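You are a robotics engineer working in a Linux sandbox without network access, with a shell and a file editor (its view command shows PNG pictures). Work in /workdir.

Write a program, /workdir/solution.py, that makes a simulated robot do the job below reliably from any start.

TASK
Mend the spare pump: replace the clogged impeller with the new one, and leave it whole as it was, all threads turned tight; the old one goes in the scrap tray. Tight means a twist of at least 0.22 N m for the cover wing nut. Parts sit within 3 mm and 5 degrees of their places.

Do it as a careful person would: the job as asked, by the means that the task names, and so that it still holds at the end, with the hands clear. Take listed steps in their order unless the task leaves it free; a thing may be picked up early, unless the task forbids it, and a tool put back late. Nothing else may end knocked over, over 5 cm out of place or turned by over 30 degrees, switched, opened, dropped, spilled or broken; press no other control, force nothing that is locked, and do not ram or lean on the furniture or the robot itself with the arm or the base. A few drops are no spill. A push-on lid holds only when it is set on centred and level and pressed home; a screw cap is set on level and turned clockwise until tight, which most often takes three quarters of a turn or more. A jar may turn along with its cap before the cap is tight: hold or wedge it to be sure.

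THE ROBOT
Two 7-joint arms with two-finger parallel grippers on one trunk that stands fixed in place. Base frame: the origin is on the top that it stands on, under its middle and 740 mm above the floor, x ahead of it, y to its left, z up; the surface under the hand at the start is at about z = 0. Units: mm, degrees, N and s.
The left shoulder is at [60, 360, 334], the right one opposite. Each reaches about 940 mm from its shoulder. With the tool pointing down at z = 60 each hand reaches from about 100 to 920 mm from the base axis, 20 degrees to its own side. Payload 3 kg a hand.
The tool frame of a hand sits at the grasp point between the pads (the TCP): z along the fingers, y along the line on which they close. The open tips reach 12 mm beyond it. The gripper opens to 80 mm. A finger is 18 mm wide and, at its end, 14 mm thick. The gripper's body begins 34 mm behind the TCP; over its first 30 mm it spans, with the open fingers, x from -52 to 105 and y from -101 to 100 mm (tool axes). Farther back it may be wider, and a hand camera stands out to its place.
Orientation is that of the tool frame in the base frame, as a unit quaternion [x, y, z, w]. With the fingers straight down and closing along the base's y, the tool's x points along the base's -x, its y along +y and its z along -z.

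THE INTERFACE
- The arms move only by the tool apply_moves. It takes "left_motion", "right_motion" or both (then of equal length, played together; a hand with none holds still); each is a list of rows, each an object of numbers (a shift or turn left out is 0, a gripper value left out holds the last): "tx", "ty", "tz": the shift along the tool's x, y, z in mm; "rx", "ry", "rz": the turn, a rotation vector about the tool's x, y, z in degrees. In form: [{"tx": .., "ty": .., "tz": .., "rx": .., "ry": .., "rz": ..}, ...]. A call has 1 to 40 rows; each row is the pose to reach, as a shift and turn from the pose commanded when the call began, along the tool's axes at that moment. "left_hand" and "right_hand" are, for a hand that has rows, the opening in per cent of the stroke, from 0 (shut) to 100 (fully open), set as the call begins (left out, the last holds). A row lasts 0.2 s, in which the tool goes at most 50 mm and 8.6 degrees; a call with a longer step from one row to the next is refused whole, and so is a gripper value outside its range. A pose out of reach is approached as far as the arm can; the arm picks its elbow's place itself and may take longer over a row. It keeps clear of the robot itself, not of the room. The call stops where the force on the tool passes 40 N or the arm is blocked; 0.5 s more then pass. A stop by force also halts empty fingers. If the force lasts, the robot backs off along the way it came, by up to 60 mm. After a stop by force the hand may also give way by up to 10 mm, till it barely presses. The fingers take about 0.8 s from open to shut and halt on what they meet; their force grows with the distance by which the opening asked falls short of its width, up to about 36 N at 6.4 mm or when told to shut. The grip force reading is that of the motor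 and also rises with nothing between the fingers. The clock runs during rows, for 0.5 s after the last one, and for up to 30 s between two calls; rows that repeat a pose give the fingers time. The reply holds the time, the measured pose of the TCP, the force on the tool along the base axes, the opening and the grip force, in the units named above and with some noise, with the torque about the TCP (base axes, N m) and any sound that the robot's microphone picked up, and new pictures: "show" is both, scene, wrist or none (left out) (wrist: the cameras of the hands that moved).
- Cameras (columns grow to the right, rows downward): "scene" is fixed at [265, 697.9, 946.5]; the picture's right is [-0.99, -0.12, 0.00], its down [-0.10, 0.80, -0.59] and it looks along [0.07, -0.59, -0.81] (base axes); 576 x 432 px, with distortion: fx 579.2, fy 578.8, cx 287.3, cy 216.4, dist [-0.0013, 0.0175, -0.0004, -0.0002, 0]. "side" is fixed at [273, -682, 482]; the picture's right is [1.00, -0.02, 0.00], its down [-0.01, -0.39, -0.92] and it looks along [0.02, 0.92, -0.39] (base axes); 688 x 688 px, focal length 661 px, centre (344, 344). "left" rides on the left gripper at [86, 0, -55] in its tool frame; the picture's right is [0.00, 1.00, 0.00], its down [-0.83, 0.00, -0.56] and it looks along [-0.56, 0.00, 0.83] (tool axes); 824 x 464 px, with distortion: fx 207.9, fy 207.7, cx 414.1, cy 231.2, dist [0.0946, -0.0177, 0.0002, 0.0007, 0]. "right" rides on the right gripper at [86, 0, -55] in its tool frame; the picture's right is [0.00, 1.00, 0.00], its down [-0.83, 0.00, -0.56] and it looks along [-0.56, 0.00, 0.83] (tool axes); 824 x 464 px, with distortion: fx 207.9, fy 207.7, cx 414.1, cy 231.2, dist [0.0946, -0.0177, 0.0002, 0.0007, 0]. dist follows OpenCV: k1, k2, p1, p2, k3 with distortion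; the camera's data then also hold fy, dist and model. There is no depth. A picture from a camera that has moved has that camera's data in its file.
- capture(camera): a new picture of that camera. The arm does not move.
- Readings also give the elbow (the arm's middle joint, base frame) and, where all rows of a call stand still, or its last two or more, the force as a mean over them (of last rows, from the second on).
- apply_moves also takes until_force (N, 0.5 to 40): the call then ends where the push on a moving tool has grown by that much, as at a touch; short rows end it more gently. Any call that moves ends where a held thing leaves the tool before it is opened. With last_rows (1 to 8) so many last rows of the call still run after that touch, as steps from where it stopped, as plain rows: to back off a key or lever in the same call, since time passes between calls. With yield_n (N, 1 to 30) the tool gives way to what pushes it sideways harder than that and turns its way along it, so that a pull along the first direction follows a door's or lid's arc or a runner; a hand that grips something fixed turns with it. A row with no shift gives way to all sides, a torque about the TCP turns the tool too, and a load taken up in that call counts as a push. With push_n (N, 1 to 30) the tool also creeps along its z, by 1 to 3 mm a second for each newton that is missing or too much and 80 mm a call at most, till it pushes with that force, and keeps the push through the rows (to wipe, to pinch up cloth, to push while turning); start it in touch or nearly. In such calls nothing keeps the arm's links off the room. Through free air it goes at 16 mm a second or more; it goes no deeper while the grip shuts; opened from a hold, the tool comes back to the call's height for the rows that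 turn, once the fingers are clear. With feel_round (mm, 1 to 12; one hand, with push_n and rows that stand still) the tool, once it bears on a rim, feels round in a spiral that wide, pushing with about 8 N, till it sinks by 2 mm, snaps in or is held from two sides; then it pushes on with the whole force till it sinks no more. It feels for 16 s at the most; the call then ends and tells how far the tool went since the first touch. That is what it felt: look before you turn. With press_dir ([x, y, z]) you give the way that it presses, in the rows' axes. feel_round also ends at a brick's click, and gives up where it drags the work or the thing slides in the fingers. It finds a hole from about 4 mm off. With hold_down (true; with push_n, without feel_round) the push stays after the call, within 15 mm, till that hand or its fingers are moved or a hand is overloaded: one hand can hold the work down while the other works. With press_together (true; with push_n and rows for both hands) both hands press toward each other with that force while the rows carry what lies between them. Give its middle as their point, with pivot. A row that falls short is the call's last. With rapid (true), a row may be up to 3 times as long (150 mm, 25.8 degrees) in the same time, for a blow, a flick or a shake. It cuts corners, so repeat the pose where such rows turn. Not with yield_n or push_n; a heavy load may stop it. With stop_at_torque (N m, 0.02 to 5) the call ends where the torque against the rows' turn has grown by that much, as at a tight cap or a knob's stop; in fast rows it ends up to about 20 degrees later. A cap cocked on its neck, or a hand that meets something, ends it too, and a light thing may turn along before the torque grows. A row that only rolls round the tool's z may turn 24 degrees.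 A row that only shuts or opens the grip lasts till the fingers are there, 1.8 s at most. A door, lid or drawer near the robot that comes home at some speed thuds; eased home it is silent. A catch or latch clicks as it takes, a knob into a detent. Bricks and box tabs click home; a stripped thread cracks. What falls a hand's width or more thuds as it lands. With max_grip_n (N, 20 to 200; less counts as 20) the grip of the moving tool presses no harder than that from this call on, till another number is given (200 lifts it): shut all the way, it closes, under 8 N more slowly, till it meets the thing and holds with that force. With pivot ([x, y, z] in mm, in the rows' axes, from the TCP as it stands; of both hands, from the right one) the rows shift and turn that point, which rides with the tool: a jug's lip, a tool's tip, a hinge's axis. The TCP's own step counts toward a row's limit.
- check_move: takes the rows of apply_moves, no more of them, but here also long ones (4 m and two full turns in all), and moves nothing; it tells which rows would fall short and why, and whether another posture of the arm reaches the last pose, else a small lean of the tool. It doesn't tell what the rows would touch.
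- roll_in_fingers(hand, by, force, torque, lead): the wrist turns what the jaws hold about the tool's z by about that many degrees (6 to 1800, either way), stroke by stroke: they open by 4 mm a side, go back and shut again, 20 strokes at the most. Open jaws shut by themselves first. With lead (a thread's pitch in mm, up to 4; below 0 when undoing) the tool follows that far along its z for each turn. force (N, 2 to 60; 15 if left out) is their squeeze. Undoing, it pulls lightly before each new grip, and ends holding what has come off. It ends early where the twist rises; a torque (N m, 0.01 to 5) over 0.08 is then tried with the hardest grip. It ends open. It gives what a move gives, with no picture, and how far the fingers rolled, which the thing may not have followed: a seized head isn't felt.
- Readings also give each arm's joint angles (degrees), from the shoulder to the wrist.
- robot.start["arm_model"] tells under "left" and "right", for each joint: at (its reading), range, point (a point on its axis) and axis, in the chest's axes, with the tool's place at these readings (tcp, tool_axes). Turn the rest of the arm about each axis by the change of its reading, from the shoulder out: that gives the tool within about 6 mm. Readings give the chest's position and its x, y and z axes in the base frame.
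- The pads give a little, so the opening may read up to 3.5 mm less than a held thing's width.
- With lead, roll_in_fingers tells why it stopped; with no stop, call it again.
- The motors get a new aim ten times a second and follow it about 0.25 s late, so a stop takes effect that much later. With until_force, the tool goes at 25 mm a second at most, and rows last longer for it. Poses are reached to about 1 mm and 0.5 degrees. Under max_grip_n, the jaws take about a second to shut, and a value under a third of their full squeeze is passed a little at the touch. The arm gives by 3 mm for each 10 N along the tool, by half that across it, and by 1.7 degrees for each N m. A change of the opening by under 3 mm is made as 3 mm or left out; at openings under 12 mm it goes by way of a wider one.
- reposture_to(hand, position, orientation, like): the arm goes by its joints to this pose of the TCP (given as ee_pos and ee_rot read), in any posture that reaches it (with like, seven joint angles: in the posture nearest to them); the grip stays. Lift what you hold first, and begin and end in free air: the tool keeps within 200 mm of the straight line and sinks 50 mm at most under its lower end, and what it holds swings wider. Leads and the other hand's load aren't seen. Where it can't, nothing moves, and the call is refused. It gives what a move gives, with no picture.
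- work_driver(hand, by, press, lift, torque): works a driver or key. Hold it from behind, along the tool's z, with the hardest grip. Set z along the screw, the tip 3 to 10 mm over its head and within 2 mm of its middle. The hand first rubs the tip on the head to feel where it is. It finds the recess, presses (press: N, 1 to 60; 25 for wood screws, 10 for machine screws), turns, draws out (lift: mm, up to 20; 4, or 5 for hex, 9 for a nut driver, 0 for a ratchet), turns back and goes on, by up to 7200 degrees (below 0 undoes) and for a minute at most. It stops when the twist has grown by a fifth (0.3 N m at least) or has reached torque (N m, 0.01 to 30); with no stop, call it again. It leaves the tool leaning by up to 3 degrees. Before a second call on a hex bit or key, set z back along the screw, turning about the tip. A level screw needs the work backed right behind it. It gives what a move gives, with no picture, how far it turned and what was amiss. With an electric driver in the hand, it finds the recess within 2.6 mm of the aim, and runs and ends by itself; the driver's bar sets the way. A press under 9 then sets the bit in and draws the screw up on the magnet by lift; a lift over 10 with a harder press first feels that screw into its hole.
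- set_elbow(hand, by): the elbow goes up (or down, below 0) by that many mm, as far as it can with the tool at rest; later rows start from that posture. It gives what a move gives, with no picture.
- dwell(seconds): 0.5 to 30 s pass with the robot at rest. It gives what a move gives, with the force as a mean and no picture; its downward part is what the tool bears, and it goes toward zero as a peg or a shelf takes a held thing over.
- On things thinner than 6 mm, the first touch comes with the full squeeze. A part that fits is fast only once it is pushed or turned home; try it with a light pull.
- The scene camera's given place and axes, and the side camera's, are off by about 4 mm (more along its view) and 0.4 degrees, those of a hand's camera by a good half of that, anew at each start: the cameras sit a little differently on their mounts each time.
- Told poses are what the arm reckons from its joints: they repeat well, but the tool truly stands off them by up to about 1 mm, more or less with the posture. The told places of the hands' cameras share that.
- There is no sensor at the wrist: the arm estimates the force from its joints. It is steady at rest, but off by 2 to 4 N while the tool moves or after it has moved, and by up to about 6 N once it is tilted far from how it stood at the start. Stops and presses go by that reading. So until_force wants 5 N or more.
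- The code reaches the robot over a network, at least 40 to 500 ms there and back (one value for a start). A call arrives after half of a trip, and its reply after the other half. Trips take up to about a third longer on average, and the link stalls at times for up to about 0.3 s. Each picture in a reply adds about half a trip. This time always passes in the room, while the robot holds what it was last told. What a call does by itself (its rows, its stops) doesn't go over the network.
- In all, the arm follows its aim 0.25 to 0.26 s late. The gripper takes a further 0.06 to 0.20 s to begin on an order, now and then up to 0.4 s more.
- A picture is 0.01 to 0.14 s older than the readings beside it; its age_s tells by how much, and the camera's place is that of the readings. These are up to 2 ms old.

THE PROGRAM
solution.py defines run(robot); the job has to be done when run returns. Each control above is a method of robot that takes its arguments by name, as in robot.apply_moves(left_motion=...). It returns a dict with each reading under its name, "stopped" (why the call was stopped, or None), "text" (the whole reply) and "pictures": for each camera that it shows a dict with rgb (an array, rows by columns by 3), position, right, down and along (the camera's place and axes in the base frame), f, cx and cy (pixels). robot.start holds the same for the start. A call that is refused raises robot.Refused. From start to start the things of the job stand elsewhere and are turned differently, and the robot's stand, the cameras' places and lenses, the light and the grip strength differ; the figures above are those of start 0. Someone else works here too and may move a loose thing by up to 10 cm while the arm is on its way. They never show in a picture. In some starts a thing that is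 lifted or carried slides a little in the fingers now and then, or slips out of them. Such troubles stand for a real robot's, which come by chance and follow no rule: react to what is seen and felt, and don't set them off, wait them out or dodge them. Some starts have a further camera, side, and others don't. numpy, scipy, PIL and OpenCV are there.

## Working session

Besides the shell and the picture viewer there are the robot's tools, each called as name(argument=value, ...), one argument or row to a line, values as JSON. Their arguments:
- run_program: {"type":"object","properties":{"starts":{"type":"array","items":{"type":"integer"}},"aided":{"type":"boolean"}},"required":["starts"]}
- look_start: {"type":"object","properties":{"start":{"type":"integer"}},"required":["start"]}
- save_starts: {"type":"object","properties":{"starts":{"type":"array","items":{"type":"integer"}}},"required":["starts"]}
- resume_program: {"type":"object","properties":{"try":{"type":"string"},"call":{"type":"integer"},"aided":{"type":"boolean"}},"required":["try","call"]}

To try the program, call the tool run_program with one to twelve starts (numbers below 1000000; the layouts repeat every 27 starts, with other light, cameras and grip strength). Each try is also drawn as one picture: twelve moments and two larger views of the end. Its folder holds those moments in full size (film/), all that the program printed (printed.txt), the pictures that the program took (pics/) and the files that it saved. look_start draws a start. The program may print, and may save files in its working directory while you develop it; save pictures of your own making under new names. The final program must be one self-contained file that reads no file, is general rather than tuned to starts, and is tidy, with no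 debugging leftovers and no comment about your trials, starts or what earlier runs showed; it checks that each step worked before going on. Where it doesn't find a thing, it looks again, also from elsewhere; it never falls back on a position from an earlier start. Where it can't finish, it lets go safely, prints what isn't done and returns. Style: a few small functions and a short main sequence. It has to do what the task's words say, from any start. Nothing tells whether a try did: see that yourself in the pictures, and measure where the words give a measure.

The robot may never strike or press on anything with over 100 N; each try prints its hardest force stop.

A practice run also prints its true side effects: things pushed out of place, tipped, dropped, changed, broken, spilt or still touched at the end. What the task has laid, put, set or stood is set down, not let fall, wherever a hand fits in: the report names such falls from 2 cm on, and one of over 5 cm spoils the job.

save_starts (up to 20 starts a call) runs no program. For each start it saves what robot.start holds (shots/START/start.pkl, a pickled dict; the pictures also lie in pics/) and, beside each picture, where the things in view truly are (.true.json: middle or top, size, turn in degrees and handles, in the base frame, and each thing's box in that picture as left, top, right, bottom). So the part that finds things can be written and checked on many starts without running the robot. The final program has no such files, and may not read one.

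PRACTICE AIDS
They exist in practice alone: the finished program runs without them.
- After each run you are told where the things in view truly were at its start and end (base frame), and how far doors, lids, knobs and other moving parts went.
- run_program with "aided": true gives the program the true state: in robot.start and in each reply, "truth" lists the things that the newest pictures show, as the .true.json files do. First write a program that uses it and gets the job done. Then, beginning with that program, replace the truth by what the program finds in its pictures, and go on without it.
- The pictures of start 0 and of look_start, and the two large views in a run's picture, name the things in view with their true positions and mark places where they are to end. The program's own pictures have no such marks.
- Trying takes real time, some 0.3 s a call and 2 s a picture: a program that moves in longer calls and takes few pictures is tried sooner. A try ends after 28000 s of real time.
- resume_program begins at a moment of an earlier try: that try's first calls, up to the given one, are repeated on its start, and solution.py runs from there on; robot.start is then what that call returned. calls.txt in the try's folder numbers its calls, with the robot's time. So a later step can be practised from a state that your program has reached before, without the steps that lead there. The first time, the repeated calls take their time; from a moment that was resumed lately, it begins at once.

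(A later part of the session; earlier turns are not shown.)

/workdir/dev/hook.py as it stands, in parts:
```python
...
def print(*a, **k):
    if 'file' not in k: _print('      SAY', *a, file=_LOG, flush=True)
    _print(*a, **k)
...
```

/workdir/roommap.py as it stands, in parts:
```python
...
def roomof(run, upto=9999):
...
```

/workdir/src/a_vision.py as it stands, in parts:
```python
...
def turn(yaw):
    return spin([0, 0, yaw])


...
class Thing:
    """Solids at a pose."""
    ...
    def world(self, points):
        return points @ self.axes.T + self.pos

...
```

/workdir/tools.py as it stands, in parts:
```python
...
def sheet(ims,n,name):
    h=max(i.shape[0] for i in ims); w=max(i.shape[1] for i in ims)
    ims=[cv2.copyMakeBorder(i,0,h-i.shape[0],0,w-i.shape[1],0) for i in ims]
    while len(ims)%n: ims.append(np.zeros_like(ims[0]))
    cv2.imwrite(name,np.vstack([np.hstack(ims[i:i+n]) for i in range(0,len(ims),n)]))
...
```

```bash
cd /workdir && cat src/b_parts.py src/c_arm.py
```

```text
# ---------------------------------------------------------------- the things of the job

def cover_shape(z):
    lugs = [box((-11.9, 11.9), (50, 81.4), (z + 6, z + 14), yaw) for yaw in (0, 180)]
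    return [Tube(55.75, z + 6, z + 14), Tube(18.9, z + 14, z + 51, 14.2)] + lugs


CASING = [Tube(55.75, 55, 86, 42.7), Tube(50, 4, 66, sharp=False), box((-73.8, 73.8), (-73.8, 73.8), (0, 7))] + [
    solid for yaw in (0, 180) for solid in (box((-11.1, 11.1), (50, 78.5), (71, 86), yaw),
                                            box((50, 105), (-15, 15), (57, 87), yaw, sharp=False),
                                            box((45, 72), (-24, 24), (15, 50), yaw, sharp=False))]
OPEN_PUMP = CASING + [Tube(4.9, 66, 104.3), Tube(3.9, 86, 104.1, at=(0, 68)), Tube(3.9, 86, 104.1, at=(0, -68))]
CLOSED_PUMP = CASING + cover_shape(80)
WING = [(6.5, 0), (8, 0), (19.1, 13.4), (19.1, 18.3), (17.1, 22), (11, 22), (6.5, 11)]
NUT = [Tube(8.4, 0, 10.7, 4.1), Plate(WING, (-1.9, 1.9)), Plate(WING, (-1.9, 1.9), 180)]
IMPELLER = [Tube(35.9, 0, 3), Tube(10.9, 3, 29.9, 5.3)] + [
    box((10, 34.9), (-5.35, -2.85), (3, 11.6), yaw) for yaw in range(0, 360, 60)]
TRAY = [box((-long, long), (wide - 3, wide), (0, 27.5), yaw + half)
        for long, wide, yaw in ((74.5, 59.5, 0), (59.5, 74.5, 90)) for half in (0, 180)]


class Part(Thing):
    """A thing to be found: a patch of colour of some radius at some level, alike after a turn by its period.

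    It is gripped at a height over its foot, where it has a width. On the pump its foot lies at its seat.
    Its host is the pump, the tray, 'bench' or 'hand', or None while its place is not known.
    """

    def __init__(self, name, shape, colour, radius, level, period, grip=0, width=0, opening=0, seat=(0, 0, 0)):
        super().__init__(shape)
        self.name, self.colour, self.radius, self.level, self.period = name, colour, radius, level, period
        self.grip, self.width, self.opening, self.seat = grip, width, opening, np.array(seat, float)
        self.host, self.sought = None, 1

    def hold(self, axes):
        """Where a hand with these axes has to be to grip the part."""
        return self.pos + up(self.grip - 6 + 8 * abs(axes[2, 0])) + 6 * axes[:, 2]


# ---------------------------------------------------------------- moving

FLIP = np.diag([-1.0, 1.0, -1.0])
LOW, HIGH = 180, 300
STOWED = [-125, 30, 0, 85, 0, 65, 0]


class Trouble(Exception):
    """A step didn't work."""


class Arm:
    """Moves are reckoned from the measured pose, so that each one makes up for what the last fell short."""

    def __init__(self, robot, side):
        self.robot, self.side, self.state, self.camera = robot, side, robot.start, Camera()
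        self.inward = 90 if side == 'right' else -90
        self.axes, self.heard = self.hand.axes, ''
        self.shoulder = np.array([60, -4 * self.inward, 0])

    def read(self, name):
        return np.array(self.state[f'{self.side}_{name}'], float)

    @property
    def hand(self):
        axes = Rotation.from_quat(self.read('ee_rot')).as_matrix() @ FLIP
        return Thing(fingers(self.read('finger_gap')) + PALM, self.read('ee_pos'), axes)

    def outward(self, place):
        """The level direction from the shoulder to a place."""
        way = (place - self.shoulder) * [1, 1, 0]
        return way / np.linalg.norm(way)

    def angles(self, axes):
        """Lean and yaw of an orientation, with the yaw counted as the wrist can turn."""
        lean = np.cross(up(1), axes[:, 2])
        lean *= Thing([], axes=axes).tilt / max(np.linalg.norm(lean), 1e-9)
        return lean + up(fold(Thing([], axes=spin(-lean) @ axes).yaw, self.inward, 360))

    def rows(self, poses):
        hand = self.hand
        return [np.r_[hand.local(pos) @ FLIP, Rotation.from_matrix(hand.axes.T @ axes).as_rotvec(degrees=True) @ FLIP]
                for pos, axes in poses]

    def path(self, start, end, step=40):
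        a, b = (np.r_[pos, self.angles(axes)] for pos, axes in (start, end))
        count = int(max(np.linalg.norm((b - a)[:3]) / step, np.linalg.norm((b - a)[3:]) / 8)) + 1
        return [(p[:3], spin([p[3], p[4], 0]) @ turn(p[5])) for p in np.linspace(a, b, count + 1)[1:]]

    def motion(self, rows):
        return {f'{self.side}_motion': [dict(zip(('tx', 'ty', 'tz', 'rx', 'ry', 'rz'), map(float, r))) for r in rows]}

    def reaches(self, *poses):
        here = (self.hand.pos, self.hand.axes)
        way = [p for a, b in zip((here, *poses), poses) for p in self.path(a, b, 100)[::-6][::-1]]
        return 'every row' in self.robot.check_move(**self.motion(self.rows(way)))['text']

    def play(self, rows, gap=None, **options):
        """Runs rows in the tool's axes; tells why they were stopped, if they were."""
        if gap is not None:
            options[f'{self.side}_hand'] = float(gap / 0.8)
        self.state = self.robot.apply_moves(**self.motion(rows), **options)
        self.heard += self.state['text'].partition('heard:')[2].partition('\n')[0]
        if 'left the tool' in (self.state['stopped'] or ''):
            raise Trouble('a part slipped out of the fingers')
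        return self.state['stopped']

    def go(self, pos, axes=None, within=4.0, gap=None):
        """Goes straight to a pose through free air."""
        axes = self.axes = self.axes if axes is None else axes
        for _ in range(5):
            way = self.path((self.hand.pos, self.hand.axes), (pos, axes))
            gain = 0.5 if len(way) == 1 and np.linalg.norm(self.hand.pos - pos) < 2 else 1
            if self.play([gain * row for row in self.rows(way[:20] + way[:20][-1:] * (within < 1))], gap):
                raise Trouble(self.state['stopped'])
            if len(way) <= 20 and np.linalg.norm(self.hand.pos - pos) < within:
                return
        if np.linalg.norm(self.hand.pos - pos) > within + 1:
            raise Trouble(f"the {self.side} arm can't reach {np.round(pos)}")

    def push(self, depth, force=6, step=2):
        """Goes down (or up, below 0) till the force has grown by so much; tells whether it did."""
        count = int(min(abs(depth) / step, 39)) + 1
        way = np.r_[up(-depth) @ self.hand.axes @ FLIP, 0, 0, 0]
        return bool(self.play([way * k / count for k in range(1, count + 1)], until_force=force))

    def roll(self, yaw, rise=0.0, rest=0, about=np.zeros(3)):
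        """Turns the hand round its own axis, or round one through a point in its frame."""
        count, self.axes = int(abs(yaw) / 15) + 1, self.axes @ turn(yaw)
        shares = np.minimum(np.arange(1, count + rest + 1) / count, 1)
        return self.play([np.r_[(about - turn(k * yaw) @ about + up(k * rise)) @ FLIP, 0, 0, -k * yaw] for k in shares])

    def grip(self, gap):
        self.play([np.zeros(6)], gap)

    def look(self):
        self.play([np.zeros(6)], show='wrist')
        return View(self.state['pictures'][self.side], self.camera, self.hand)

    def stow(self):
        """Swings the arm out to its own side, away from the work."""
        model = self.robot.start['arm_model'][self.side]
        pos, axes = np.array(model['tcp'], float), np.array(model['tool_axes']).T
        for angle, at, axis, point in list(zip(STOWED, model['at'], model['axis'], model['point']))[::-1]:
            swing = spin(np.array(axis) * (angle - at))
            pos, axes = swing @ (pos - point) + point, swing @ axes
        self.state = self.robot.reposture_to(
            hand=self.side, position=(pos + self.robot.start['chest position']).tolist(),
            orientation=Rotation.from_matrix(axes).as_quat().tolist(), like=STOWED)
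```

```bash
cd /workdir && cat src/d_job.py
```

```text
# ---------------------------------------------------------------- finding parts

GOOD = 0.6
ON_A_TOP, ON_A_PIN = (20, 20, 0.1, 0, 0, 20), (0.3, 0.3, 3, 0, 0, 20)
IN_FINGERS, SLID = (5, 0.3, 0.1, 0, 0, 10), (5, 0.3, 5, 0.3, 10, 10)
LOOKOUTS = [(300, -150, 1), (420, 0, 0), (300, 200, 1), (350, 300, 0), (350, -250, 0), (300, 100, 2)]


class Bench:
    """The working arm, and what it knows of the things before it."""

    def __init__(self, robot):
        self.arms = [Arm(robot, side) for side in ('left', 'right')]
        self.arm, self.room, self.overviews = self.arms[1], Room(), []
        self.pump = Part('pump', CLOSED_PUMP, 'teal', 56, 90, 180)
        self.tray = Part('scrap tray', TRAY, 'red', 70, 12, 180)
        self.cover = Part('cover', cover_shape(0), 'teal', 56, 14, 180, 42.5, 38, 64, (0, 0, 80))
        self.cap = Part('shaft cap', [Tube(10.4, 0, 15.6)], 'red', 11, 10, 0, 13.2, 20.5, 40, (0, 0, 96.5))
        self.old, self.new = (Part(name, IMPELLER, colour, 36, 6, 60, 29.5, 21, 38, (0, 0, 66))
                              for name, colour in (('clogged impeller', 'mud'), ('new impeller', 'brass')))
        self.nuts = [Part('wing nut', NUT, 'black', 12, 10, 180, 13.5, 16, 28, (0, y, 94)) for y in (68, -68)]
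        self.parts = [self.pump, self.tray, self.cover, self.cap, self.old, self.new, *self.nuts]
        self.held, self.grasp, self.phase = None, None, 0

    def others(self, part):
        """The things that may hide a part or stand in its way."""
        twins = {self.pump, self.cover} if self.cover.host is self.pump else set()
        return [p for p in self.parts if p.host and p is not part and {p, part} != twins]

    def room_for(self, part):
        return self.room.distances(self.pump, self.others(part), part)

    def settle(self, part, host):
        part.host = host
        self.pump.shape = CLOSED_PUMP if self.cover.host is self.pump else OPEN_PUMP

    def shift(self, host, pos, axes):
        """Notes a new pose of a part, and of all that rides on it."""
        for part in self.parts:
            if part.host is host:
                part.pos, part.axes = pos + axes @ host.local(part.pos), axes @ host.axes.T @ part.axes
        host.pos, host.axes = pos, axes

    def safe_height(self, start, end):
        return LOW if self.room.is_low(self.pump, start, end) else HIGH

    def travel(self, pos, axes, gap=None):
        """Takes the hand to a pose by way of a height that clears all between."""
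        arm, here = self.arm, self.arm.hand
        if np.linalg.norm((pos - here.pos)[:2]) > 25 or np.linalg.norm(arm.angles(axes) - arm.angles(here.axes)) > 20:
            height = self.safe_height(here.pos, pos)
            if here.pos[2] < height - 10:
                arm.go(np.r_[here.pos[:2], height])
            if pos[2] < height - 10:
                arm.go(np.r_[pos[:2], height], axes, gap=gap)
        arm.go(pos, axes, gap=gap)

    def look(self):
        view = self.arm.look()
        if self.held:
            self.shift(self.held, view.hand.world(self.grasp.pos), view.hand.axes @ self.grasp.axes)
        elif view.hand.pos[2] > LOW - 10:
            self.room.carve(view)
        return view

    def refit(self, part, view, slack=ON_A_TOP, trials=(), least=GOOD):
        """Fits a part where it is thought to be, or from the best of some trial poses; the score, or 0 if poor."""
        slack = (*slack[:5], slack[5] if part.period else 0)
        setting = [view], slack, self.others(part), view.hand.axes if part is self.held else np.eye(3)
        best = max(trials, key=lambda trial: fit(trial, *setting, (4, 2, 1.2)), default=part)
        best = Thing(part.shape, best.pos, best.axes)
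        score = fit(best, *setting)
        if score < least:
            return 0
        turned = best.yaw - part.yaw
        self.shift(part, best.pos, best.axes @ turn(fold(turned, 0, part.period or 360) - turned))
        return score

    def turned(self, part, places):
        """Trial poses of an upright part at these places."""
        yaws = np.arange(0, part.period or 1, 9)
        return [Thing(part.shape, place, turn(part.yaw + yaw)) for place in places for yaw in yaws]

    def guesses(self, part, views):
        """Places where the views suggest the part, leaving out those of its like."""
        like = [p for p in self.others(part) if p.colour == part.colour and p.host is not part]
        return [place for place in blobs(views, part, 4)
                if all(np.linalg.norm((place - p.pos)[:2]) > p.radius for p in like)]

    def in_tray(self, place):
        return bool(self.tray.host) & (np.abs(self.tray.local(place)[..., :2]) < [70, 55]).all(-1)

    def recognise(self, part, view, places):
        """Tells whether the view shows the part standing at one of these places, and notes its pose."""
        if part is self.tray:
            for pos, yaw, sides in (footprint(view, 'red', place, 26) for place in places):
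                if np.abs(sides - [150, 120]).max() < 14:
                    part.pos, part.axes = pos, turn(yaw)
                    return True
            return False
        if part.host and self.refit(part, view):
            return True
        trials = self.turned(part, [place + up(4 * self.in_tray(place)) for place in places])
        for trial in trials:
            slide(trial, view, self.others(part), 6 + part.radius / 4)
        return bool(trials) and self.refit(part, view, ON_A_TOP, trials) > 0

    def inspect(self, part, place):
        """Looks for the part from above a place; tells whether it is found."""
        place = np.r_[place[:2], 0]
        spots = [np.maximum(place - back * self.arm.outward(place), [200, -999, 0]) for back in (0, 80, -80, 160, -160)]
        poses = [(spot + up(z), turn(self.arm.inward)) for spot in spots for z in (LOW + part.level, HIGH)
                 if z == HIGH or self.pump.host and not self.held and self.room.is_low(self.pump, spot, spot)]
        pose = next(filter(self.arm.reaches, poses), None)
        if pose:
            self.travel(*pose)
            view = self.look()
            if self.recognise(part, view, [p for p in self.guesses(part, [view]) if np.linalg.norm(p - place) < 170]):
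                part.host = 'bench'
                return True
        return False

    def locate(self, part, views=()):
        """Finds a part that stands on the bench: where it was last seen, or else by looking round."""
        found, views, tried = part.host and self.inspect(part, part.pos), list(views), []
        lookouts = [(np.array([x, y * self.arm.inward / 90, 400]), turn(k * self.arm.inward)) for x, y, k in LOOKOUTS]
        while not found:
            fresh = [p for p in (self.guesses(part, views) if views else [])
                     if all(np.linalg.norm(p - t) > 60 for t in tried)][:1]
            if fresh and len(tried) < len(views):
                tried += fresh
                found = self.inspect(part, fresh[0])
            elif not lookouts:
                part.host = None
                raise Trouble(f'the {part.name} is nowhere to be seen')
            elif self.arm.reaches(lookout := lookouts.pop(0)):
                self.travel(*lookout)
                views.append(self.look())

    def watch_pump(self, place, axes, gap=None):
        """Brings the hand to a place in the pump's frame, and makes sure of the pump from there."""
        self.travel(self.pump.world(place), axes, gap)
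        view = self.look()
        before = self.pump.pos
        if not self.recognise(self.pump, view, [before]):
            self.locate(self.pump)
            raise Trouble("the pump can't be made out from here")
        if np.linalg.norm(self.pump.pos - before) > 10:
            raise Trouble('the pump is not where it was')
        return view

    def height_on_pump(self, part, axes=None):
        """Looks at a part on its pin, and tells how high it sits over its seat."""
        view = self.watch_pump(part.seat + up(part.grip + 42), turn(self.arm.inward) if axes is None else axes, part.opening)
        if not self.refit(part, view, ON_A_PIN, self.turned(part, [self.pump.world(part.seat + up(z)) for z in (1, 6)])):
            self.settle(part, None)
            raise Trouble(f'the {part.name} is not to be seen on the pump')
        self.settle(part, self.pump)
        return part.pos[2] - part.seat[2]


def choose_arm(bench):
    """Looks over the bench with both hands, keeps the arm that faces the pump and swings the other away."""
    for arm in bench.arms:
        arm.go(np.r_[arm.hand.pos[:2], 400])
    for arm in sorted(bench.arms, key=lambda a: a.hand.pos[1] * a.inward, reverse=True):
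        arm.go(np.array([300, -230 * np.sign(arm.inward), 400]), turn(arm.inward))
    bench.overviews = [arm.look() for arm in bench.arms]
    for view in bench.overviews:
        bench.room.carve(view)
    places = bench.guesses(bench.pump, bench.overviews)
    bench.arm, idle = bench.arms if places and places[0][1] < 0 else bench.arms[::-1]
    idle.stow()


def measure_pump(bench):
    """Finds the pump, and learns from views of it from several sides how the camera sits on the hand."""
    arm, pump, views = bench.arm, bench.pump, []
    arm.camera.mount = np.zeros(6)
    bench.locate(pump, bench.overviews)
    for part in (bench.cover, bench.cap, bench.old, *bench.nuts):
        part.host, part.pos, part.axes = pump, pump.world(part.seat), pump.axes @ turn(90 * (part in bench.nuts))
    for height, yaw in ((HIGH, 0), (LOW, -80), (LOW, 0), (LOW, 80)):
        if arm.reaches(pose := (pump.pos + up(height), turn(arm.inward + yaw))):
            arm.go(*pose)
            views.append(bench.look())
    seen = Thing(pump.shape, pump.pos, pump.axes)
    if len(views) < 3 or fit(seen, views, ON_A_TOP, bench.nuts, reaches=(5, 3, 2, 1.2, 1), calibrate=True) < 0.75:
        raise Trouble("the pump can't be measured")
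    bench.shift(pump, seen.pos, seen.axes)


def find(bench, part):
    bench.locate(part, bench.overviews)


# ---------------------------------------------------------------- handling parts

ATTITUDES = grid(range(0, 360, 15), (0, 12, -12, 24, -24, 36)).reshape(-1, 2)


def first_reached(bench, poses, sweeps=()):
    """The first of these poses of the hand that the arm can go down to, and turn at by the sweeps."""
    arm = bench.arm
    for pos, axes in poses:
        above = np.r_[pos[:2], bench.safe_height(arm.hand.pos, pos)]
        if arm.reaches((above, axes), (pos, axes), *[(pos, turn(sweep) @ axes) for sweep in sweeps]):
            return pos, axes
    raise Trouble(f"the {arm.side} arm can't get at the place")


def best_pose(bench, part, choices, sweeps=()):
    """Of choices (place, axes, cost) for the hand round a part, the one in reach with most room for least cost."""
    arm, room = bench.arm, bench.room_for(part)
    points = grid(range(-108, 55, 8), range(-102, 103, 8), (-12, 0, 12, 24, 34, 70, 110)).reshape(-1, 3)
    points = points[Thing(fingers(part.opening) + PALM + BRACKETS).holds(points, 2)]
    if part is bench.held:
        points = np.vstack([points, Thing(part.shape, bench.grasp.pos, bench.grasp.axes).outline()[::3]])
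    merits = []
    for pos, axes, cost in choices:
        world = points @ axes.T + pos
        clear = min(room(world).min(), world[points[:, 2] > 30, 2].min(), 22)
        merits.append(clear + 2 * min(clear, 0) - cost - 0.03 * abs(arm.angles(axes)[2] - arm.inward))
    return first_reached(bench, [choices[k][:2] for k in np.argsort(merits)[::-1][:200]], sweeps)


def close_on(bench, part, axes, slack=ON_A_TOP):
    """Lowers the open hand round the part, looking as it goes, and shuts it."""
    arm = bench.arm
    bench.travel(part.hold(axes) + up(28), axes, part.opening)
    if not bench.refit(part, bench.look(), slack):
        raise Trouble(f'the {part.name} is not where it was')
    arm.go(part.hold(axes) + up(25), axes, 0.9)
    arm.push(arm.hand.pos[2] - part.hold(axes)[2], 8, 5)
    if arm.hand.pos[2] > part.hold(axes)[2] + 2 or not bench.refit(part, bench.look(), slack):
        raise Trouble(f"the fingers don't get round the {part.name}")
    arm.go(part.hold(axes), axes, 0.6)
    arm.grip(0)
    bench.held, bench.grasp = part, Thing([], arm.hand.local(part.pos), arm.hand.axes.T @ part.axes)
    if abs(arm.read('finger_gap') - part.width) > 2.5:
        raise Trouble(f"the {part.name} isn't gripped well")


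def check_grasp(bench, view):
    """Measures how the held part sits in the fingers, where it may have slid; tells whether it could."""
    part, hand, grasp = bench.held, view.hand, bench.grasp
    if bench.arm.read('finger_gap') < 2:
        raise Trouble(f'the {part.name} is no longer in the fingers')
    score = bench.refit(part, view, IN_FINGERS)
    if score < 0.82:
        slips = [(hand.world(np.array([x, 0, z])), hand.axes @ attitude(yaw, lean))
                 for x, z, yaw, lean in grid((-5, 0, 5), (-7, 0), (-16, 0, 16), (-16, 0, 16)).reshape(-1, 4)]
        trials = [Thing(part.shape, pos + axes @ grasp.pos, axes @ grasp.axes) for pos, axes in slips]
        score = bench.refit(part, view, SLID, trials, max(score + 0.08, GOOD)) or score
    bench.grasp = Thing([], hand.local(part.pos), hand.axes.T @ part.axes)
    return score > 0


def let_go(bench, host):
    part, hand = bench.held, bench.arm.hand
    part.pos, part.axes = hand.world(bench.grasp.pos), turn(Thing([], axes=hand.axes @ bench.grasp.axes).yaw)
    bench.settle(part, host)
    bench.held = None
    bench.arm.grip(part.opening)
    bench.arm.go(bench.arm.hand.pos + up(35))


def pick_up(bench, part):
    """Takes a part from the bench, with the hand turned as it will need to be on the pump."""
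    bench.locate(part)
    nut = part in bench.nuts
    ideal = part.yaw if nut else part.yaw + bench.arm.inward - bench.pump.yaw
    skews = [(attitude(ideal + yaw, lean), abs(fold(yaw, 0, part.period or 360)), lean) for yaw, lean in ATTITUDES]
    choices = [(part.hold(axes), axes, 0.2 * skew + abs(lean)) for axes, skew, lean in skews if skew < 16 or not nut]
    close_on(bench, part, best_pose(bench, part, choices)[1])
    part.host = 'hand'


def set_down(bench, pos, axes):
    """Stands the held part on the top below a pose of the hand."""
    part, arm = bench.held, bench.arm
    bench.travel(pos + up(45), axes)
    seen = check_grasp(bench, bench.look())
    floor = 4 * bench.in_tray(part.pos)
    touch = arm.hand.pos[2] - part.outline()[:, 2].min() + floor + 6 * (part is bench.cover)
    arm.go(np.r_[pos[:2], touch + (8 if seen else 25)], axes)
    for _ in range(4):
        height = arm.hand.pos[2]
        if arm.push(14) and (arm.hand.pos[2] < touch + 1.5 or arm.hand.pos[2] > height - 1):
            break
    if seen and arm.hand.pos[2] > touch + 6:
        raise Trouble(f'something lies where the {part.name} is to be set down')
    let_go(bench, 'bench')
    part.pos[2] = floor
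    if not bench.refit(part, bench.look()):
        bench.locate(part)


def lay_aside(bench):
    """Sets the held part upright on a free spot near the pump; a small one leaves the wide spaces free."""
    part, arm, grasp = bench.held, bench.arm, bench.grasp
    spots = grid(range(200, 600, 20), range(-500, 501, 20), [0]).reshape(-1, 3)
    space = bench.room_for(part)(spots) - part.radius
    cost = 0.03 * np.linalg.norm(spots - bench.pump.pos, axis=1) + 0.1 * np.minimum(space, 100) * (part.radius < 20)
    cost += 8 * ~bench.room.is_low(bench.pump, bench.pump.pos + 0 * spots, spots)
    free = (space > 25) & (np.abs(np.linalg.norm(spots - arm.shoulder, axis=1) - 515) < 185)
    free &= ~bench.in_tray(spots)
    lean = np.clip(np.degrees(np.arcsin(-grasp.axes[0, 2])), -24, 36)
    turns = [attitude(arm.inward + yaw, lean) for yaw in (0, -30, 30, -60, 60)]
    choices = [(spot - axes @ grasp.pos, axes, price) for spot, price in zip(spots[free], cost[free]) for axes in turns]
    set_down(bench, *best_pose(bench, part, choices, (-20, 20)))


def take_off(bench, part):
    """Grips a part on the pump and draws it straight off its pin."""
    arm = bench.arm
    bench.height_on_pump(part)
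    if part is bench.old:
        bench.phase = part.yaw - bench.pump.yaw
    close_on(bench, part, turn(arm.inward), ON_A_PIN)
    clear = arm.hand.pos[2] + 108 - part.pos[2]
    for _ in range(3):
        if not arm.push(arm.hand.pos[2] - clear, 40 if part is bench.cap else 20, 3):
            return bench.settle(part, 'hand')
    raise Trouble(f"the {part.name} doesn't come off")


def fetch(bench, part):
    """Gets a part into the hand from wherever it is."""
    if part.host is None and not bench.inspect(part, part.pos):
        bench.settle(part, bench.pump if part.sought % 2 else 'bench')
        part.sought += 1
    if part.host is bench.pump:
        (unscrew if part in bench.nuts else take_off)(bench, part)
    elif part is not bench.held:
        pick_up(bench, part)


def put_on(bench, part, yaw, depth):
    """Lowers the part over its pin, turned by a yaw on the pump, till its foot is at the depth."""
    arm, pump = bench.arm, bench.pump
    place = np.r_[part.seat[:2], 101 if part is bench.cover else 105]
    view = bench.watch_pump(place + up(26 - bench.grasp.pos[2]), turn(pump.yaw + yaw - bench.grasp.yaw))
    if not check_grasp(bench, view) or bench.grasp.tilt > 4:
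        lay_aside(bench)
        raise Trouble(f'the {part.name} has slid in the fingers')
    axes = turn(pump.yaw + yaw) @ bench.grasp.axes.T
    arm.go(pump.world(place + up(3)) - axes @ bench.grasp.pos, axes, 0.5)
    arm.push(place[2] - depth + 7)
    if arm.hand.world(bench.grasp.pos)[2] > depth + 1.6:
        arm.play([np.zeros(6)] * 3, push_n=10, feel_round=4)
    if arm.hand.world(bench.grasp.pos)[2] > depth + 2.6:
        raise Trouble(f"the {part.name} doesn't go on")


def fetch_straight(bench, part):
    """Gets a part into the hand in line with the fingers, setting it down between if need be."""
    fetch(bench, part)
    if bench.grasp.tilt > 4:
        lay_aside(bench)
        pick_up(bench, part)


def regroup(bench):
    """Gets clear after a trouble, and takes note of a part that has left the fingers."""
    arm, part = bench.arm, bench.held
    if part and part.host != 'hand':
        let_go(bench, part.host)
    elif part and arm.read('finger_gap') < 2:
        part.pos, bench.held = arm.hand.pos * [1, 1, 0], None
        bench.settle(part, None)
    elif part and arm.hand.pos[2] < LOW - 30 and arm.push(-25, 15, 3):
        let_go(bench, bench.pump)
    arm.go(np.r_[arm.hand.pos[:2], max(arm.hand.pos[2], LOW)])


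# ---------------------------------------------------------------- wing nuts

PITCH, THREAD, TIGHT = 1.25, 7.0, 0.7


def view_nut(bench, nut):
    """Measures the height and the turn of a nut on its stud, with the hand turned so that it can circle it."""
    ring = [bench.pump.world(nut.seat + up(25)) + 30 * turn(a)[:, 0] for a in range(0, 360, 60)]
    turns = [turn(bench.arm.inward * k) for k in (1, 1.2, 1.35, 0.8, 0.65, 1.5)]
    return bench.height_on_pump(nut, next((a for a in turns if bench.arm.reaches(*[(p, a) for p in ring])), None))


def crank(bench, nut, angle):
    """Spins the nut by stirring its wings round with the shut fingers; tells whether it met resistance."""
    arm, way = bench.arm, np.sign(angle)
    axes, centre = turn(arm.hand.yaw), bench.pump.world(nut.seat)

    def at(push):
        """The pose at which a corner of the fingers bears on the middle of a wing that is turned so far."""
        wing = nut.yaw + way * (push - 8)
        corner = np.sign(turn(wing - 50 * way)[:, 0] @ axes) * [9, 15, 0]
        rise = max(nut.pos[2] - centre[2] + way * push / 360 * PITCH, 0)
        return centre + 13.5 * turn(wing)[:, 0] + axes @ corner + up(rise + 24), axes

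    arm.go(at(-28)[0] + up(28), axes, 0.9, gap=0)
    if arm.push(28, 8, 5) and arm.hand.pos[2] > at(-28)[0][2] + 3:
        raise Trouble("the fingers don't get in beside a wing nut")
    pushes = np.linspace(0, abs(angle), int(abs(angle) / 27) + 2)
    for lot in np.array_split(pushes, len(pushes) // 40 + 1):
        stopped = arm.play(arm.rows([at(push) for push in lot]), until_force=12)
        if stopped:
            break
    last = min(lot, key=lambda push: np.linalg.norm(at(push)[0] - arm.hand.pos))
    arm.go(np.r_[at(last - 28)[0][:2], arm.hand.pos[2]])
    arm.go(arm.hand.pos + up(28))
    return bool(stopped)


def grip_nut(bench, nut, sweep):
    """Shuts the hand on the nut's hub, turned so that the wrist can go on by the sweep."""
    near = bench.arm.inward - sweep / 2
    yaws = [fold(nut.yaw, near, 180) + half + skew for skew in (0, 8, -8, 16, -16) for half in (0, 180, -180)]
    poses = [(nut.pos + up(nut.grip), turn(yaw)) for yaw in yaws if abs(yaw - near) < 130]
    close_on(bench, nut, first_reached(bench, poses, [sweep])[1], ON_A_PIN)


def unscrew(bench, nut):
    """Loosens a nut, spins it to the end of its thread and lifts it off."""
    arm, stuck = bench.arm, True
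    for _ in range(8):
        height = view_nut(bench, nut)
        if stuck and height < 1.2:
            grip_nut(bench, nut, 75)
            stuck = arm.roll(75, 0.2)
            let_go(bench, bench.pump)
        elif stuck or height < THREAD - 0.6:
            angle = max((THREAD + 0.6 - height) / PITCH * 360, 180)
            stuck = crank(bench, nut, fold(arm.inward * 1.4 - nut.yaw, angle, 180))
        else:
            grip_nut(bench, nut, 0)
            stuck = arm.push(-8, 7)
            if not stuck:
                return bench.settle(nut, 'hand')
            let_go(bench, bench.pump)
    raise Trouble("a wing nut doesn't come off")


def start_thread(bench, nut):
    """Sets a nut on its stud and turns it till a light pull shows that the thread has taken."""
    arm, place = bench.arm, bench.pump.world(nut.seat + up(20))
    fetch_straight(bench, nut)
    yaws = [arm.inward + 85 + k for k in (0, 15, -15, 30, -30, -45, -60, -90)]
    axes = first_reached(bench, [(place, turn(yaw)) for yaw in yaws], [-85])[1]
    put_on(bench, nut, Thing([], axes=axes @ bench.grasp.axes).yaw - bench.pump.yaw, nut.seat[2] + THREAD)
    arm.roll(0, -1)
    arm.roll(-85, -0.3, about=bench.grasp.pos)
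    if not arm.push(-6, 6):
        raise Trouble("a wing nut doesn't take its thread")
    let_go(bench, bench.pump)


def screw_on(bench, nut):
    """Starts a nut on its stud and spins it down to the cover."""
    if nut.host is not bench.pump or view_nut(bench, nut) > THREAD + 2:
        start_thread(bench, nut)
    stopped = False
    for _ in range(5):
        height = view_nut(bench, nut)
        if stopped and height < 1.2:
            return
        stopped = crank(bench, nut, -(max(height, 0) / PITCH + 1.5) * 360)
    fetch(bench, nut)
    raise Trouble("a wing nut doesn't run down to the cover")


def tighten(bench, nut):
    """Grips a nut and turns it in small steps till the twist has risen well past that of a tight one."""
    arm = bench.arm
    view_nut(bench, nut)
    grip_nut(bench, nut, -85)
    arm.roll(0, rest=3)
    aim, idle, twists = arm.hand.yaw, arm.read('moment')[2], [0.0]
    while len(twists) < 18 and np.mean(twists[-2:]) < TIGHT and not arm.roll(-5, rest=2):
        aim -= 5
        twists.append((fold(arm.hand.yaw - aim, 0, 360) / 1.7 + arm.read('moment')[2] - idle) / 2)
    arm.roll(4)
    let_go(bench, bench.pump)
    if np.mean(twists[-2:]) < TIGHT:
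        raise Trouble("a wing nut isn't tight yet")


# ---------------------------------------------------------------- the job

def remove(bench, part):
    if part.host != 'bench':
        fetch(bench, part)
        lay_aside(bench)


def scrap(bench, old):
    """Stands the clogged impeller in the tray, and makes sure that it is there."""
    tray = bench.tray
    bench.locate(tray)
    if old.host != 'bench' or not bench.in_tray(old.pos):
        fetch(bench, old)
        near_end = -np.sign(bench.arm.outward(tray.pos) @ tray.axes) * [22, 10, 0]
        choices = [(tray.world(k * near_end + up(4)) - axes @ bench.grasp.pos, axes, abs(lean) + k)
                   for k in (0, 1) for yaw, lean in ATTITUDES for axes in [attitude(yaw, lean)]]
        set_down(bench, *best_pose(bench, old, choices))
        bench.locate(tray)
    if not bench.in_tray(old.pos):
        raise Trouble('the clogged impeller is not in the tray')


def mount(bench, part):
    """Sets the new impeller or the cover on the pump, turned as it was, and looks whether it sits."""
    fetch_straight(bench, part)
    straight = bench.arm.inward + bench.grasp.yaw - bench.pump.yaw
    put_on(bench, part, fold(bench.phase * (part is bench.new), straight, part.period), part.seat[2])
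    let_go(bench, bench.pump)
    if bench.height_on_pump(part) > 2:
        raise Trouble(f"the {part.name} doesn't sit right")


def press_on(bench, cap):
    """Presses the cap onto the shaft till it snaps in or holds against a light pull."""
    arm = bench.arm
    fetch_straight(bench, cap)
    straight, arm.heard = arm.inward + bench.grasp.yaw - bench.pump.yaw, ''
    put_on(bench, cap, straight - np.clip(fold(straight, 0, 360), -60, 60), cap.seat[2] + 1)
    for force in (22, 30, 38):
        if 'snap' not in arm.heard:
            arm.push(14, force, 1)
    if 'snap' not in arm.heard and not arm.push(-6, 5):
        raise Trouble("the shaft cap doesn't snap on")
    let_go(bench, bench.pump)
    if bench.height_on_pump(cap) > 2.5:
        raise Trouble("the shaft cap doesn't sit right")


def attempt(bench, step, *parts):
    """Tries a step till it works, each time from where things then stand; tells whether it did."""
    for count in range(8):
        try:
            if count:
                regroup(bench)
            step(bench, *parts)
            return True
        except (Trouble, bench.arm.robot.Refused) as trouble:
            print(f'Trouble: {trouble}')
    return False


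def withdraw(bench):
    """Sets down what the hand still holds, and lifts it clear."""
    regroup(bench)
    if bench.held:
        lay_aside(bench)
    bench.arm.go(np.r_[bench.arm.hand.pos[:2], HIGH], within=100)


def run(robot):
    bench = Bench(robot)
    steps = [(choose_arm,), (measure_pump,), (find, bench.tray), (find, bench.new),
             *[(remove, part) for part in (*bench.nuts, bench.cover, bench.cap)],
             (scrap, bench.old), (mount, bench.new), (press_on, bench.cap), (mount, bench.cover),
             *[(step, nut) for step in (screw_on, tighten) for nut in bench.nuts]]
    while steps and attempt(bench, *steps[0]):
        steps.pop(0)
    attempt(bench, withdraw)
    for step, *parts in steps:
        print('Not done:', step.__name__.replace('_', ' '), *[part.name for part in parts])
```

```bash
cd /workdir && cat roommap.py; cat build.sh; cat lg.sh mv.sh; cat dev/hook.py; ls runs | tail -20; ls
```

```text
from vt import *
import sys
def roomof(run, upto=9999):
    V=views(run); R=Room(); cams={}
    for n,v in V.items():
        if n>upto: break
        if v['wood'] is None or (n<=7): v['wood']=None; v['mount']=np.zeros(6)
        w=mk(v)
        if w.hand.pos[2]>170 and v['gap']>26 and 'set_down' not in v['who']: R.carve(w)
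    T=truth(int(run.split('start')[1])); R.pump=Thing([],[t for t in T if t['name']=='pump cover'][0]['centre']); R.leaf=[t for t in T if 'leaflet' in t['name']][0]
    return R,V
def draw(R,k=3):
    f=R.solids(R.pump)[0]
    h=(f*np.arange(1,25)).max(2)
    im=cv2.applyColorMap((h*10).astype(np.uint8),cv2.COLORMAP_JET); im[h==0]=255
    im=cv2.resize(im[::-1,::-1],None,fx=k,fy=k,interpolation=cv2.INTER_NEAREST)
    for x in range(0,701,100):
        r=int((134-(x+60)/6)*k); cv2.line(im,(0,r),(im.shape[1],r),(128,128,128)); cv2.putText(im,str(x),(0,r),0,.4,(0,0,0))
    for y in range(-600,601,100):
        c=int((220-(y+660)/6)*k); cv2.line(im,(c,0),(c,im.shape[0]),(128,128,128)); cv2.putText(im,str(y),(c,12),0,.4,(0,0,0))
    L=R.leaf; c=Thing([],L['centre'],turn(L['yaw'])).world(np.array([[1,1,0],[1,-1,0],[-1,-1,0],[-1,1,0]])*np.array(L['size'])/2)
    cv2.polylines(im,[np.c_[(220-(c[:,1]+660)/6)*k,(134-(c[:,0]+60)/6)*k].astype(np.int32)],True,(0,255,0),1)
    return im
if __name__=='__main__':
    sheet([draw(roomof(r.split(':')[0],int((r+':9999').split(':')[1]))[0],2) for r in sys.argv[1:]],4,'v/a.png')
#!/bin/bash
cd /workdir; cat src/a_vision.py src/b_parts.py src/c_arm.py src/d_job.py > solution.py
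[ "$1" = final ] || cat dev/hook.py "$@" >> solution.py
python3 -c "import ast;ast.parse(open('solution.py').read())" && wc -l solution.py
#!/bin/bash
# lg.sh run from to : compact log
awk -v a=${2:-0} -v b=${3:-99999} '/^#/{n=substr($1,2)+0} n>=a&&n<=b' runs/$1/log.txt | sed -E "s/ t=0\.[0-9]//; s/ tilt=0(\.[0-9])?( |$)/ /g; s/\(right hand\)|\(left hand\)//; s/stopped in row/row/; s/, /,/g; s/ +/ /g" | cut -c1-${W:-170}
#!/bin/bash
# mv.sh run : unexpected movements with the call before
awk '/^#/{last=$1" "$2" "$3} /MOVED/{print last, $0}' runs/$1/log.txt | sed -E 's/ +/ /g; s/\. / /g; s/\.\]/]/g; s/\[ /[/g; s/MOVED //; s/cover wing //; s/pump cover/cover/; s/ impeller//; s/\.0//g' | grep -v "scrap \[" | cut -c1-${W:-210}


# ================= development hook (not part of the final program)
import pickle, json, time, traceback, sys, os
np.set_printoptions(suppress=True, precision=1, linewidth=250)
_LOG = open('log.txt', 'w'); _S = dict(n=0, truth=[], pic=0, views=[])
def log(*a): print(*a, file=_LOG, flush=True)
def _who():
    names = [f.name for f in traceback.extract_stack()[:-2] if f.name not in ('play', 'call', '<module>', 'run', '_run', '_run_code', '_run_module_as_main', '_brefit', 'attempt', 'wrapped', '<lambda>', '<listcomp>')]
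    return '>'.join(names[-3:])
def _watch(truth, hand):
    now, count = {}, {}
    for t in truth:
        k = count[t['name']] = count.get(t['name'], 0) + 1
        c = np.array(t.get('centre', t.get('top')), float)
        now[t['name'], k] = (c, t.get('yaw', 0), t.get('tilt', 0), hand.local(c), t.get('yaw', 0) - hand.yaw, t.get('foot_top_z'))
    for key, b in now.items():
        a = _S.setdefault('was', {}).setdefault(key, b)
        world = np.linalg.norm(a[0] - b[0]) > 2.5 or abs(fold(a[1] - b[1], 0, 360)) > 4 or abs(a[2] - b[2]) > 2
        inhand = np.linalg.norm(a[3] - b[3]) > 2.0 or abs(fold(a[4] - b[4], 0, 360)) > 3 or abs(a[2] - b[2]) > 2
        if world and inhand and not ('crank' in _who() and b[2] < 2 and np.linalg.norm((a[0] - b[0])[:2]) < 2 and 'nut' in key[0]):
            log(f"      MOVED {key[0]} {a[0]} y{a[1]:.0f} t{a[2]} -> {b[0]} y{b[1]:.0f} t{b[2]} z{b[5]} | hand {a[3]} y{fold(a[4],0,360):.0f} -> {b[3]} y{fold(b[4],0,360):.0f}")
        _S['was'][key] = b
class _Robot:
    def __init__(s, r): s.r, s.start, s.Refused = r, r.start, r.Refused
    def __getattr__(s, name):
        def call(**kw):
            res = getattr(s.r, name)(**kw); _S['n'] += 1
            if name == 'check_move':
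                if 'every row' not in res['text']: log('   check', res['text'].split('(row')[1][:70])
                return res
            side = kw.get('hand') or ('left' if 'left_motion' in kw else 'right')
            if res.get('truth') is not None and res.get('pictures'): _S['truth'] = res['truth']
            if side + '_ee_pos' not in res: return res
            g = lambda k: res[side + '_' + k]
            h = Thing([], axes=Rotation.from_quat(g('ee_rot')).as_matrix() @ FLIP)
            extra = [l[:160] for l in res['text'].split('\n') if l and not l.startswith(('left_', 'right_', 'chest', 'time_s', 'right joints allow', 'left joints allow', 'Picture', 'picture'))]
            extra = [l.replace('the force on the tool changed by as much as was asked', 'TOUCH').split('; the commanded')[0] for l in extra]
            log(f"#{_S['n']} {res['time_s']:.1f} {_who()} p={g('ee_pos')} y={h.yaw:.1f} t={h.tilt:.1f} F={g('force')} Mz={g('moment')[2]} gap={g('finger_gap')}", extra or '')
            if res.get('truth') is not None and _S.get('watch', True):
                _watch(s.r.check_move(**{side + '_motion': [{'tx': 0.0}]})['truth'], Thing([], g('ee_pos'), h.axes))
            for cam, p in (res.get('pictures') or {}).items():
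                _S['pic'] += 1
                b = _S.get('bench')
                _S['views'].append(dict(n=_S['n'], cam=cam, ee_pos=g('ee_pos'), ee_rot=g('ee_rot'), gap=g('finger_gap'), truth=res.get('truth'), who=_who(),
                    meta={k: v for k, v in p.items() if k != 'rgb'}, mount=b.arm.camera.mount.copy() if b and b.arm else np.zeros(6), wood=b.arm.camera.wood if b and b.arm else None))
            return res
        return call
_NAMES = {'pump': 'pump cover', 'scrap tray': 'scrap', 'cover': 'pump cover', 'wing nut': 'cover wing nut'}
def _truth(part):
    c = [t for t in _S['truth'] if t['name'] == _NAMES.get(part.name, part.name)]
    if not c or (part.name == 'pump' and part.shape is not CLOSED_PUMP): return ''
    t = min(c, key=lambda t: np.linalg.norm(np.array(t.get('centre', t.get('top'))[:2]) - part.pos[:2]))
    p = np.r_[t.get('centre', t.get('top'))[:2], t.get('foot_top_z', [0])[0] - 80 * (part.name == 'pump')]
    off = {'pump': 90, 'cover': 90}.get(part.name, 21.8 if 'imp' in part.name else 0)
    e = part.pos - p
    return f"err={e} eyaw={fold(part.yaw - t['yaw'] - off, 0, part.period or 1):.0f} tilt={t.get('tilt')}" + (' !!' if np.abs(e).max() > 2.5 or t.get('tilt', 0) > 2 else '')
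_refit = Bench.refit
def _brefit(s, part, view, slack=ON_A_TOP, trials=(), least=GOOD):
    _S['q'] = None
    q = _refit(s, part, view, slack, trials, least)
    log(f"      FIT {part.name} q={_S['q']:.2f}{'' if q else ' POOR'} n={len(trials)} at {part.pos} yaw={part.yaw:.1f} tilt={part.tilt:.1f}", _truth(part))
    return q
Bench.refit = _brefit
_fit = fit
def fit(thing, views, *a, **k):
    q = _S['q'] = _fit(thing, views, *a, **k)
    if k.get('calibrate'): log(f'      CAL q={q:.2f}', np.round(views[0].camera.mount, 2).tolist())
    return q
_print = print
def print(*a, **k):
    if 'file' not in k: _print('      SAY', *a, file=_LOG, flush=True)
    _print(*a, **k)
_init = Bench.__init__
def _binit(s, robot): _init(s, robot); _S['bench'] = s
Bench.__init__ = _binit
_run = run
def run(robot):
    t0 = time.process_time()
    try: _run(_Robot(robot))
    except Exception:
        log(traceback.format_exc()); print('FAILED', traceback.format_exc()[-400:])
    pickle.dump(_S['views'], open('views.pkl', 'wb'))
    log('END cpu', round(time.process_time() - t0))
022_start25
022_start3
022_start4
022_start5
022_start6
022_start7
022_start8
022_start9
023_start0
023_start10
023_start11
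023_start13
023_start16
023_start2
023_start20
023_start25
023_start3
023_start4
023_start7
023_start8
build.sh
dev
lg.sh
mv.sh
pics
roommap.py
runs
shots
show.sh
solution.py
src
start0
sub.py
t1.py
t10.py
t2.py
t3.py
t4.py
t5.py
t6.py
t7.py
t8.py
t9.py
tools.py
v
vt.py
```

View /workdir/start0/pics/000_scene.png

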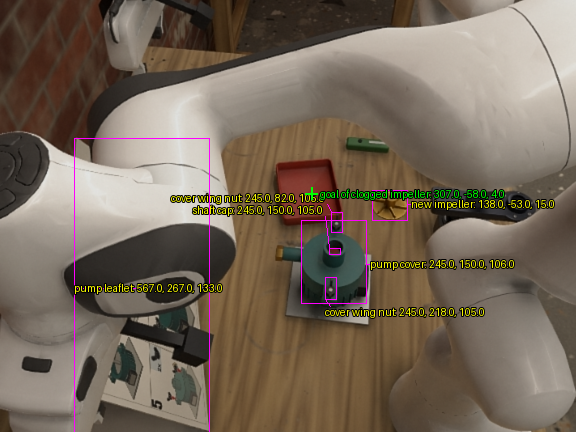

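```bash
cd /workdir && cat sub.py && cat > t11.py <<'E'
from roommap import *
ims=[]
for r in sys.argv[1:]:
    R,V=roomof(r.split(':')[0],int((r+':9999').split(':')[1]))
    h=(R.filled*np.arange(1,25)).max(2)
    for a in (R.filled[...,0]*24,h):
        im=cv2.applyColorMap((a*10).astype(np.uint8),cv2.COLORMAP_JET); im[a==0]=255
        im=cv2.resize(im[::-1,::-1],None,fx=2,fy=2,interpolation=cv2.INTER_NEAREST); k=2
        L=R.leaf; c=Thing([],L['centre'],turn(L['yaw'])).world(np.array([[1,1,0],[1,-1,0],[-1,-1,0],[-1,1,0]])*np.array(L['size'])/2)
        cv2.polylines(im,[np.c_[(220-(c[:,1]+660)/6)*k,(134-(c[:,0]+60)/6)*k].astype(np.int32)],True,(0,255,0),1)
        ims.append(im)
    print(r,R.leaf['centre'],R.leaf['size'],R.leaf['yaw'])
sheet(ims,4,'v/a.png')
E
python3 t11.py 023_start2:60 023_start2:252 023_start25:60 023_start25 023_start20:60 023_start0:60 023_start11:60 023_start13:60
```

```text
def sub(f, pairs):
    s=open(f).read()
    for a,b in pairs:
        assert s.count(a)==1,(f,a,s.count(a))
        s=s.replace(a,b)
    open(f,'w').write(s)
023_start2:60 [522.0, 96.0, 133.0] [420.0, 193.0, 265.0] -98.0
023_start2:252 [522.0, 96.0, 133.0] [420.0, 193.0, 265.0] -98.0
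023_start25:60 [670.0, -173.0, 133.0] [420.0, 193.0, 265.0] -88.0
023_start25 [670.0, -173.0, 133.0] [420.0, 193.0, 265.0] -88.0
023_start20:60 [588.0, 293.0, 133.0] [420.0, 193.0, 265.0] -86.0
023_start0:60 [567.0, 267.0, 133.0] [420.0, 193.0, 265.0] -73.0
023_start11:60 [591.0, 73.0, 133.0] [420.0, 193.0, 265.0] -88.0
023_start13:60 [609.0, 200.0, 133.0] [420.0, 193.0, 265.0] -89.0
```

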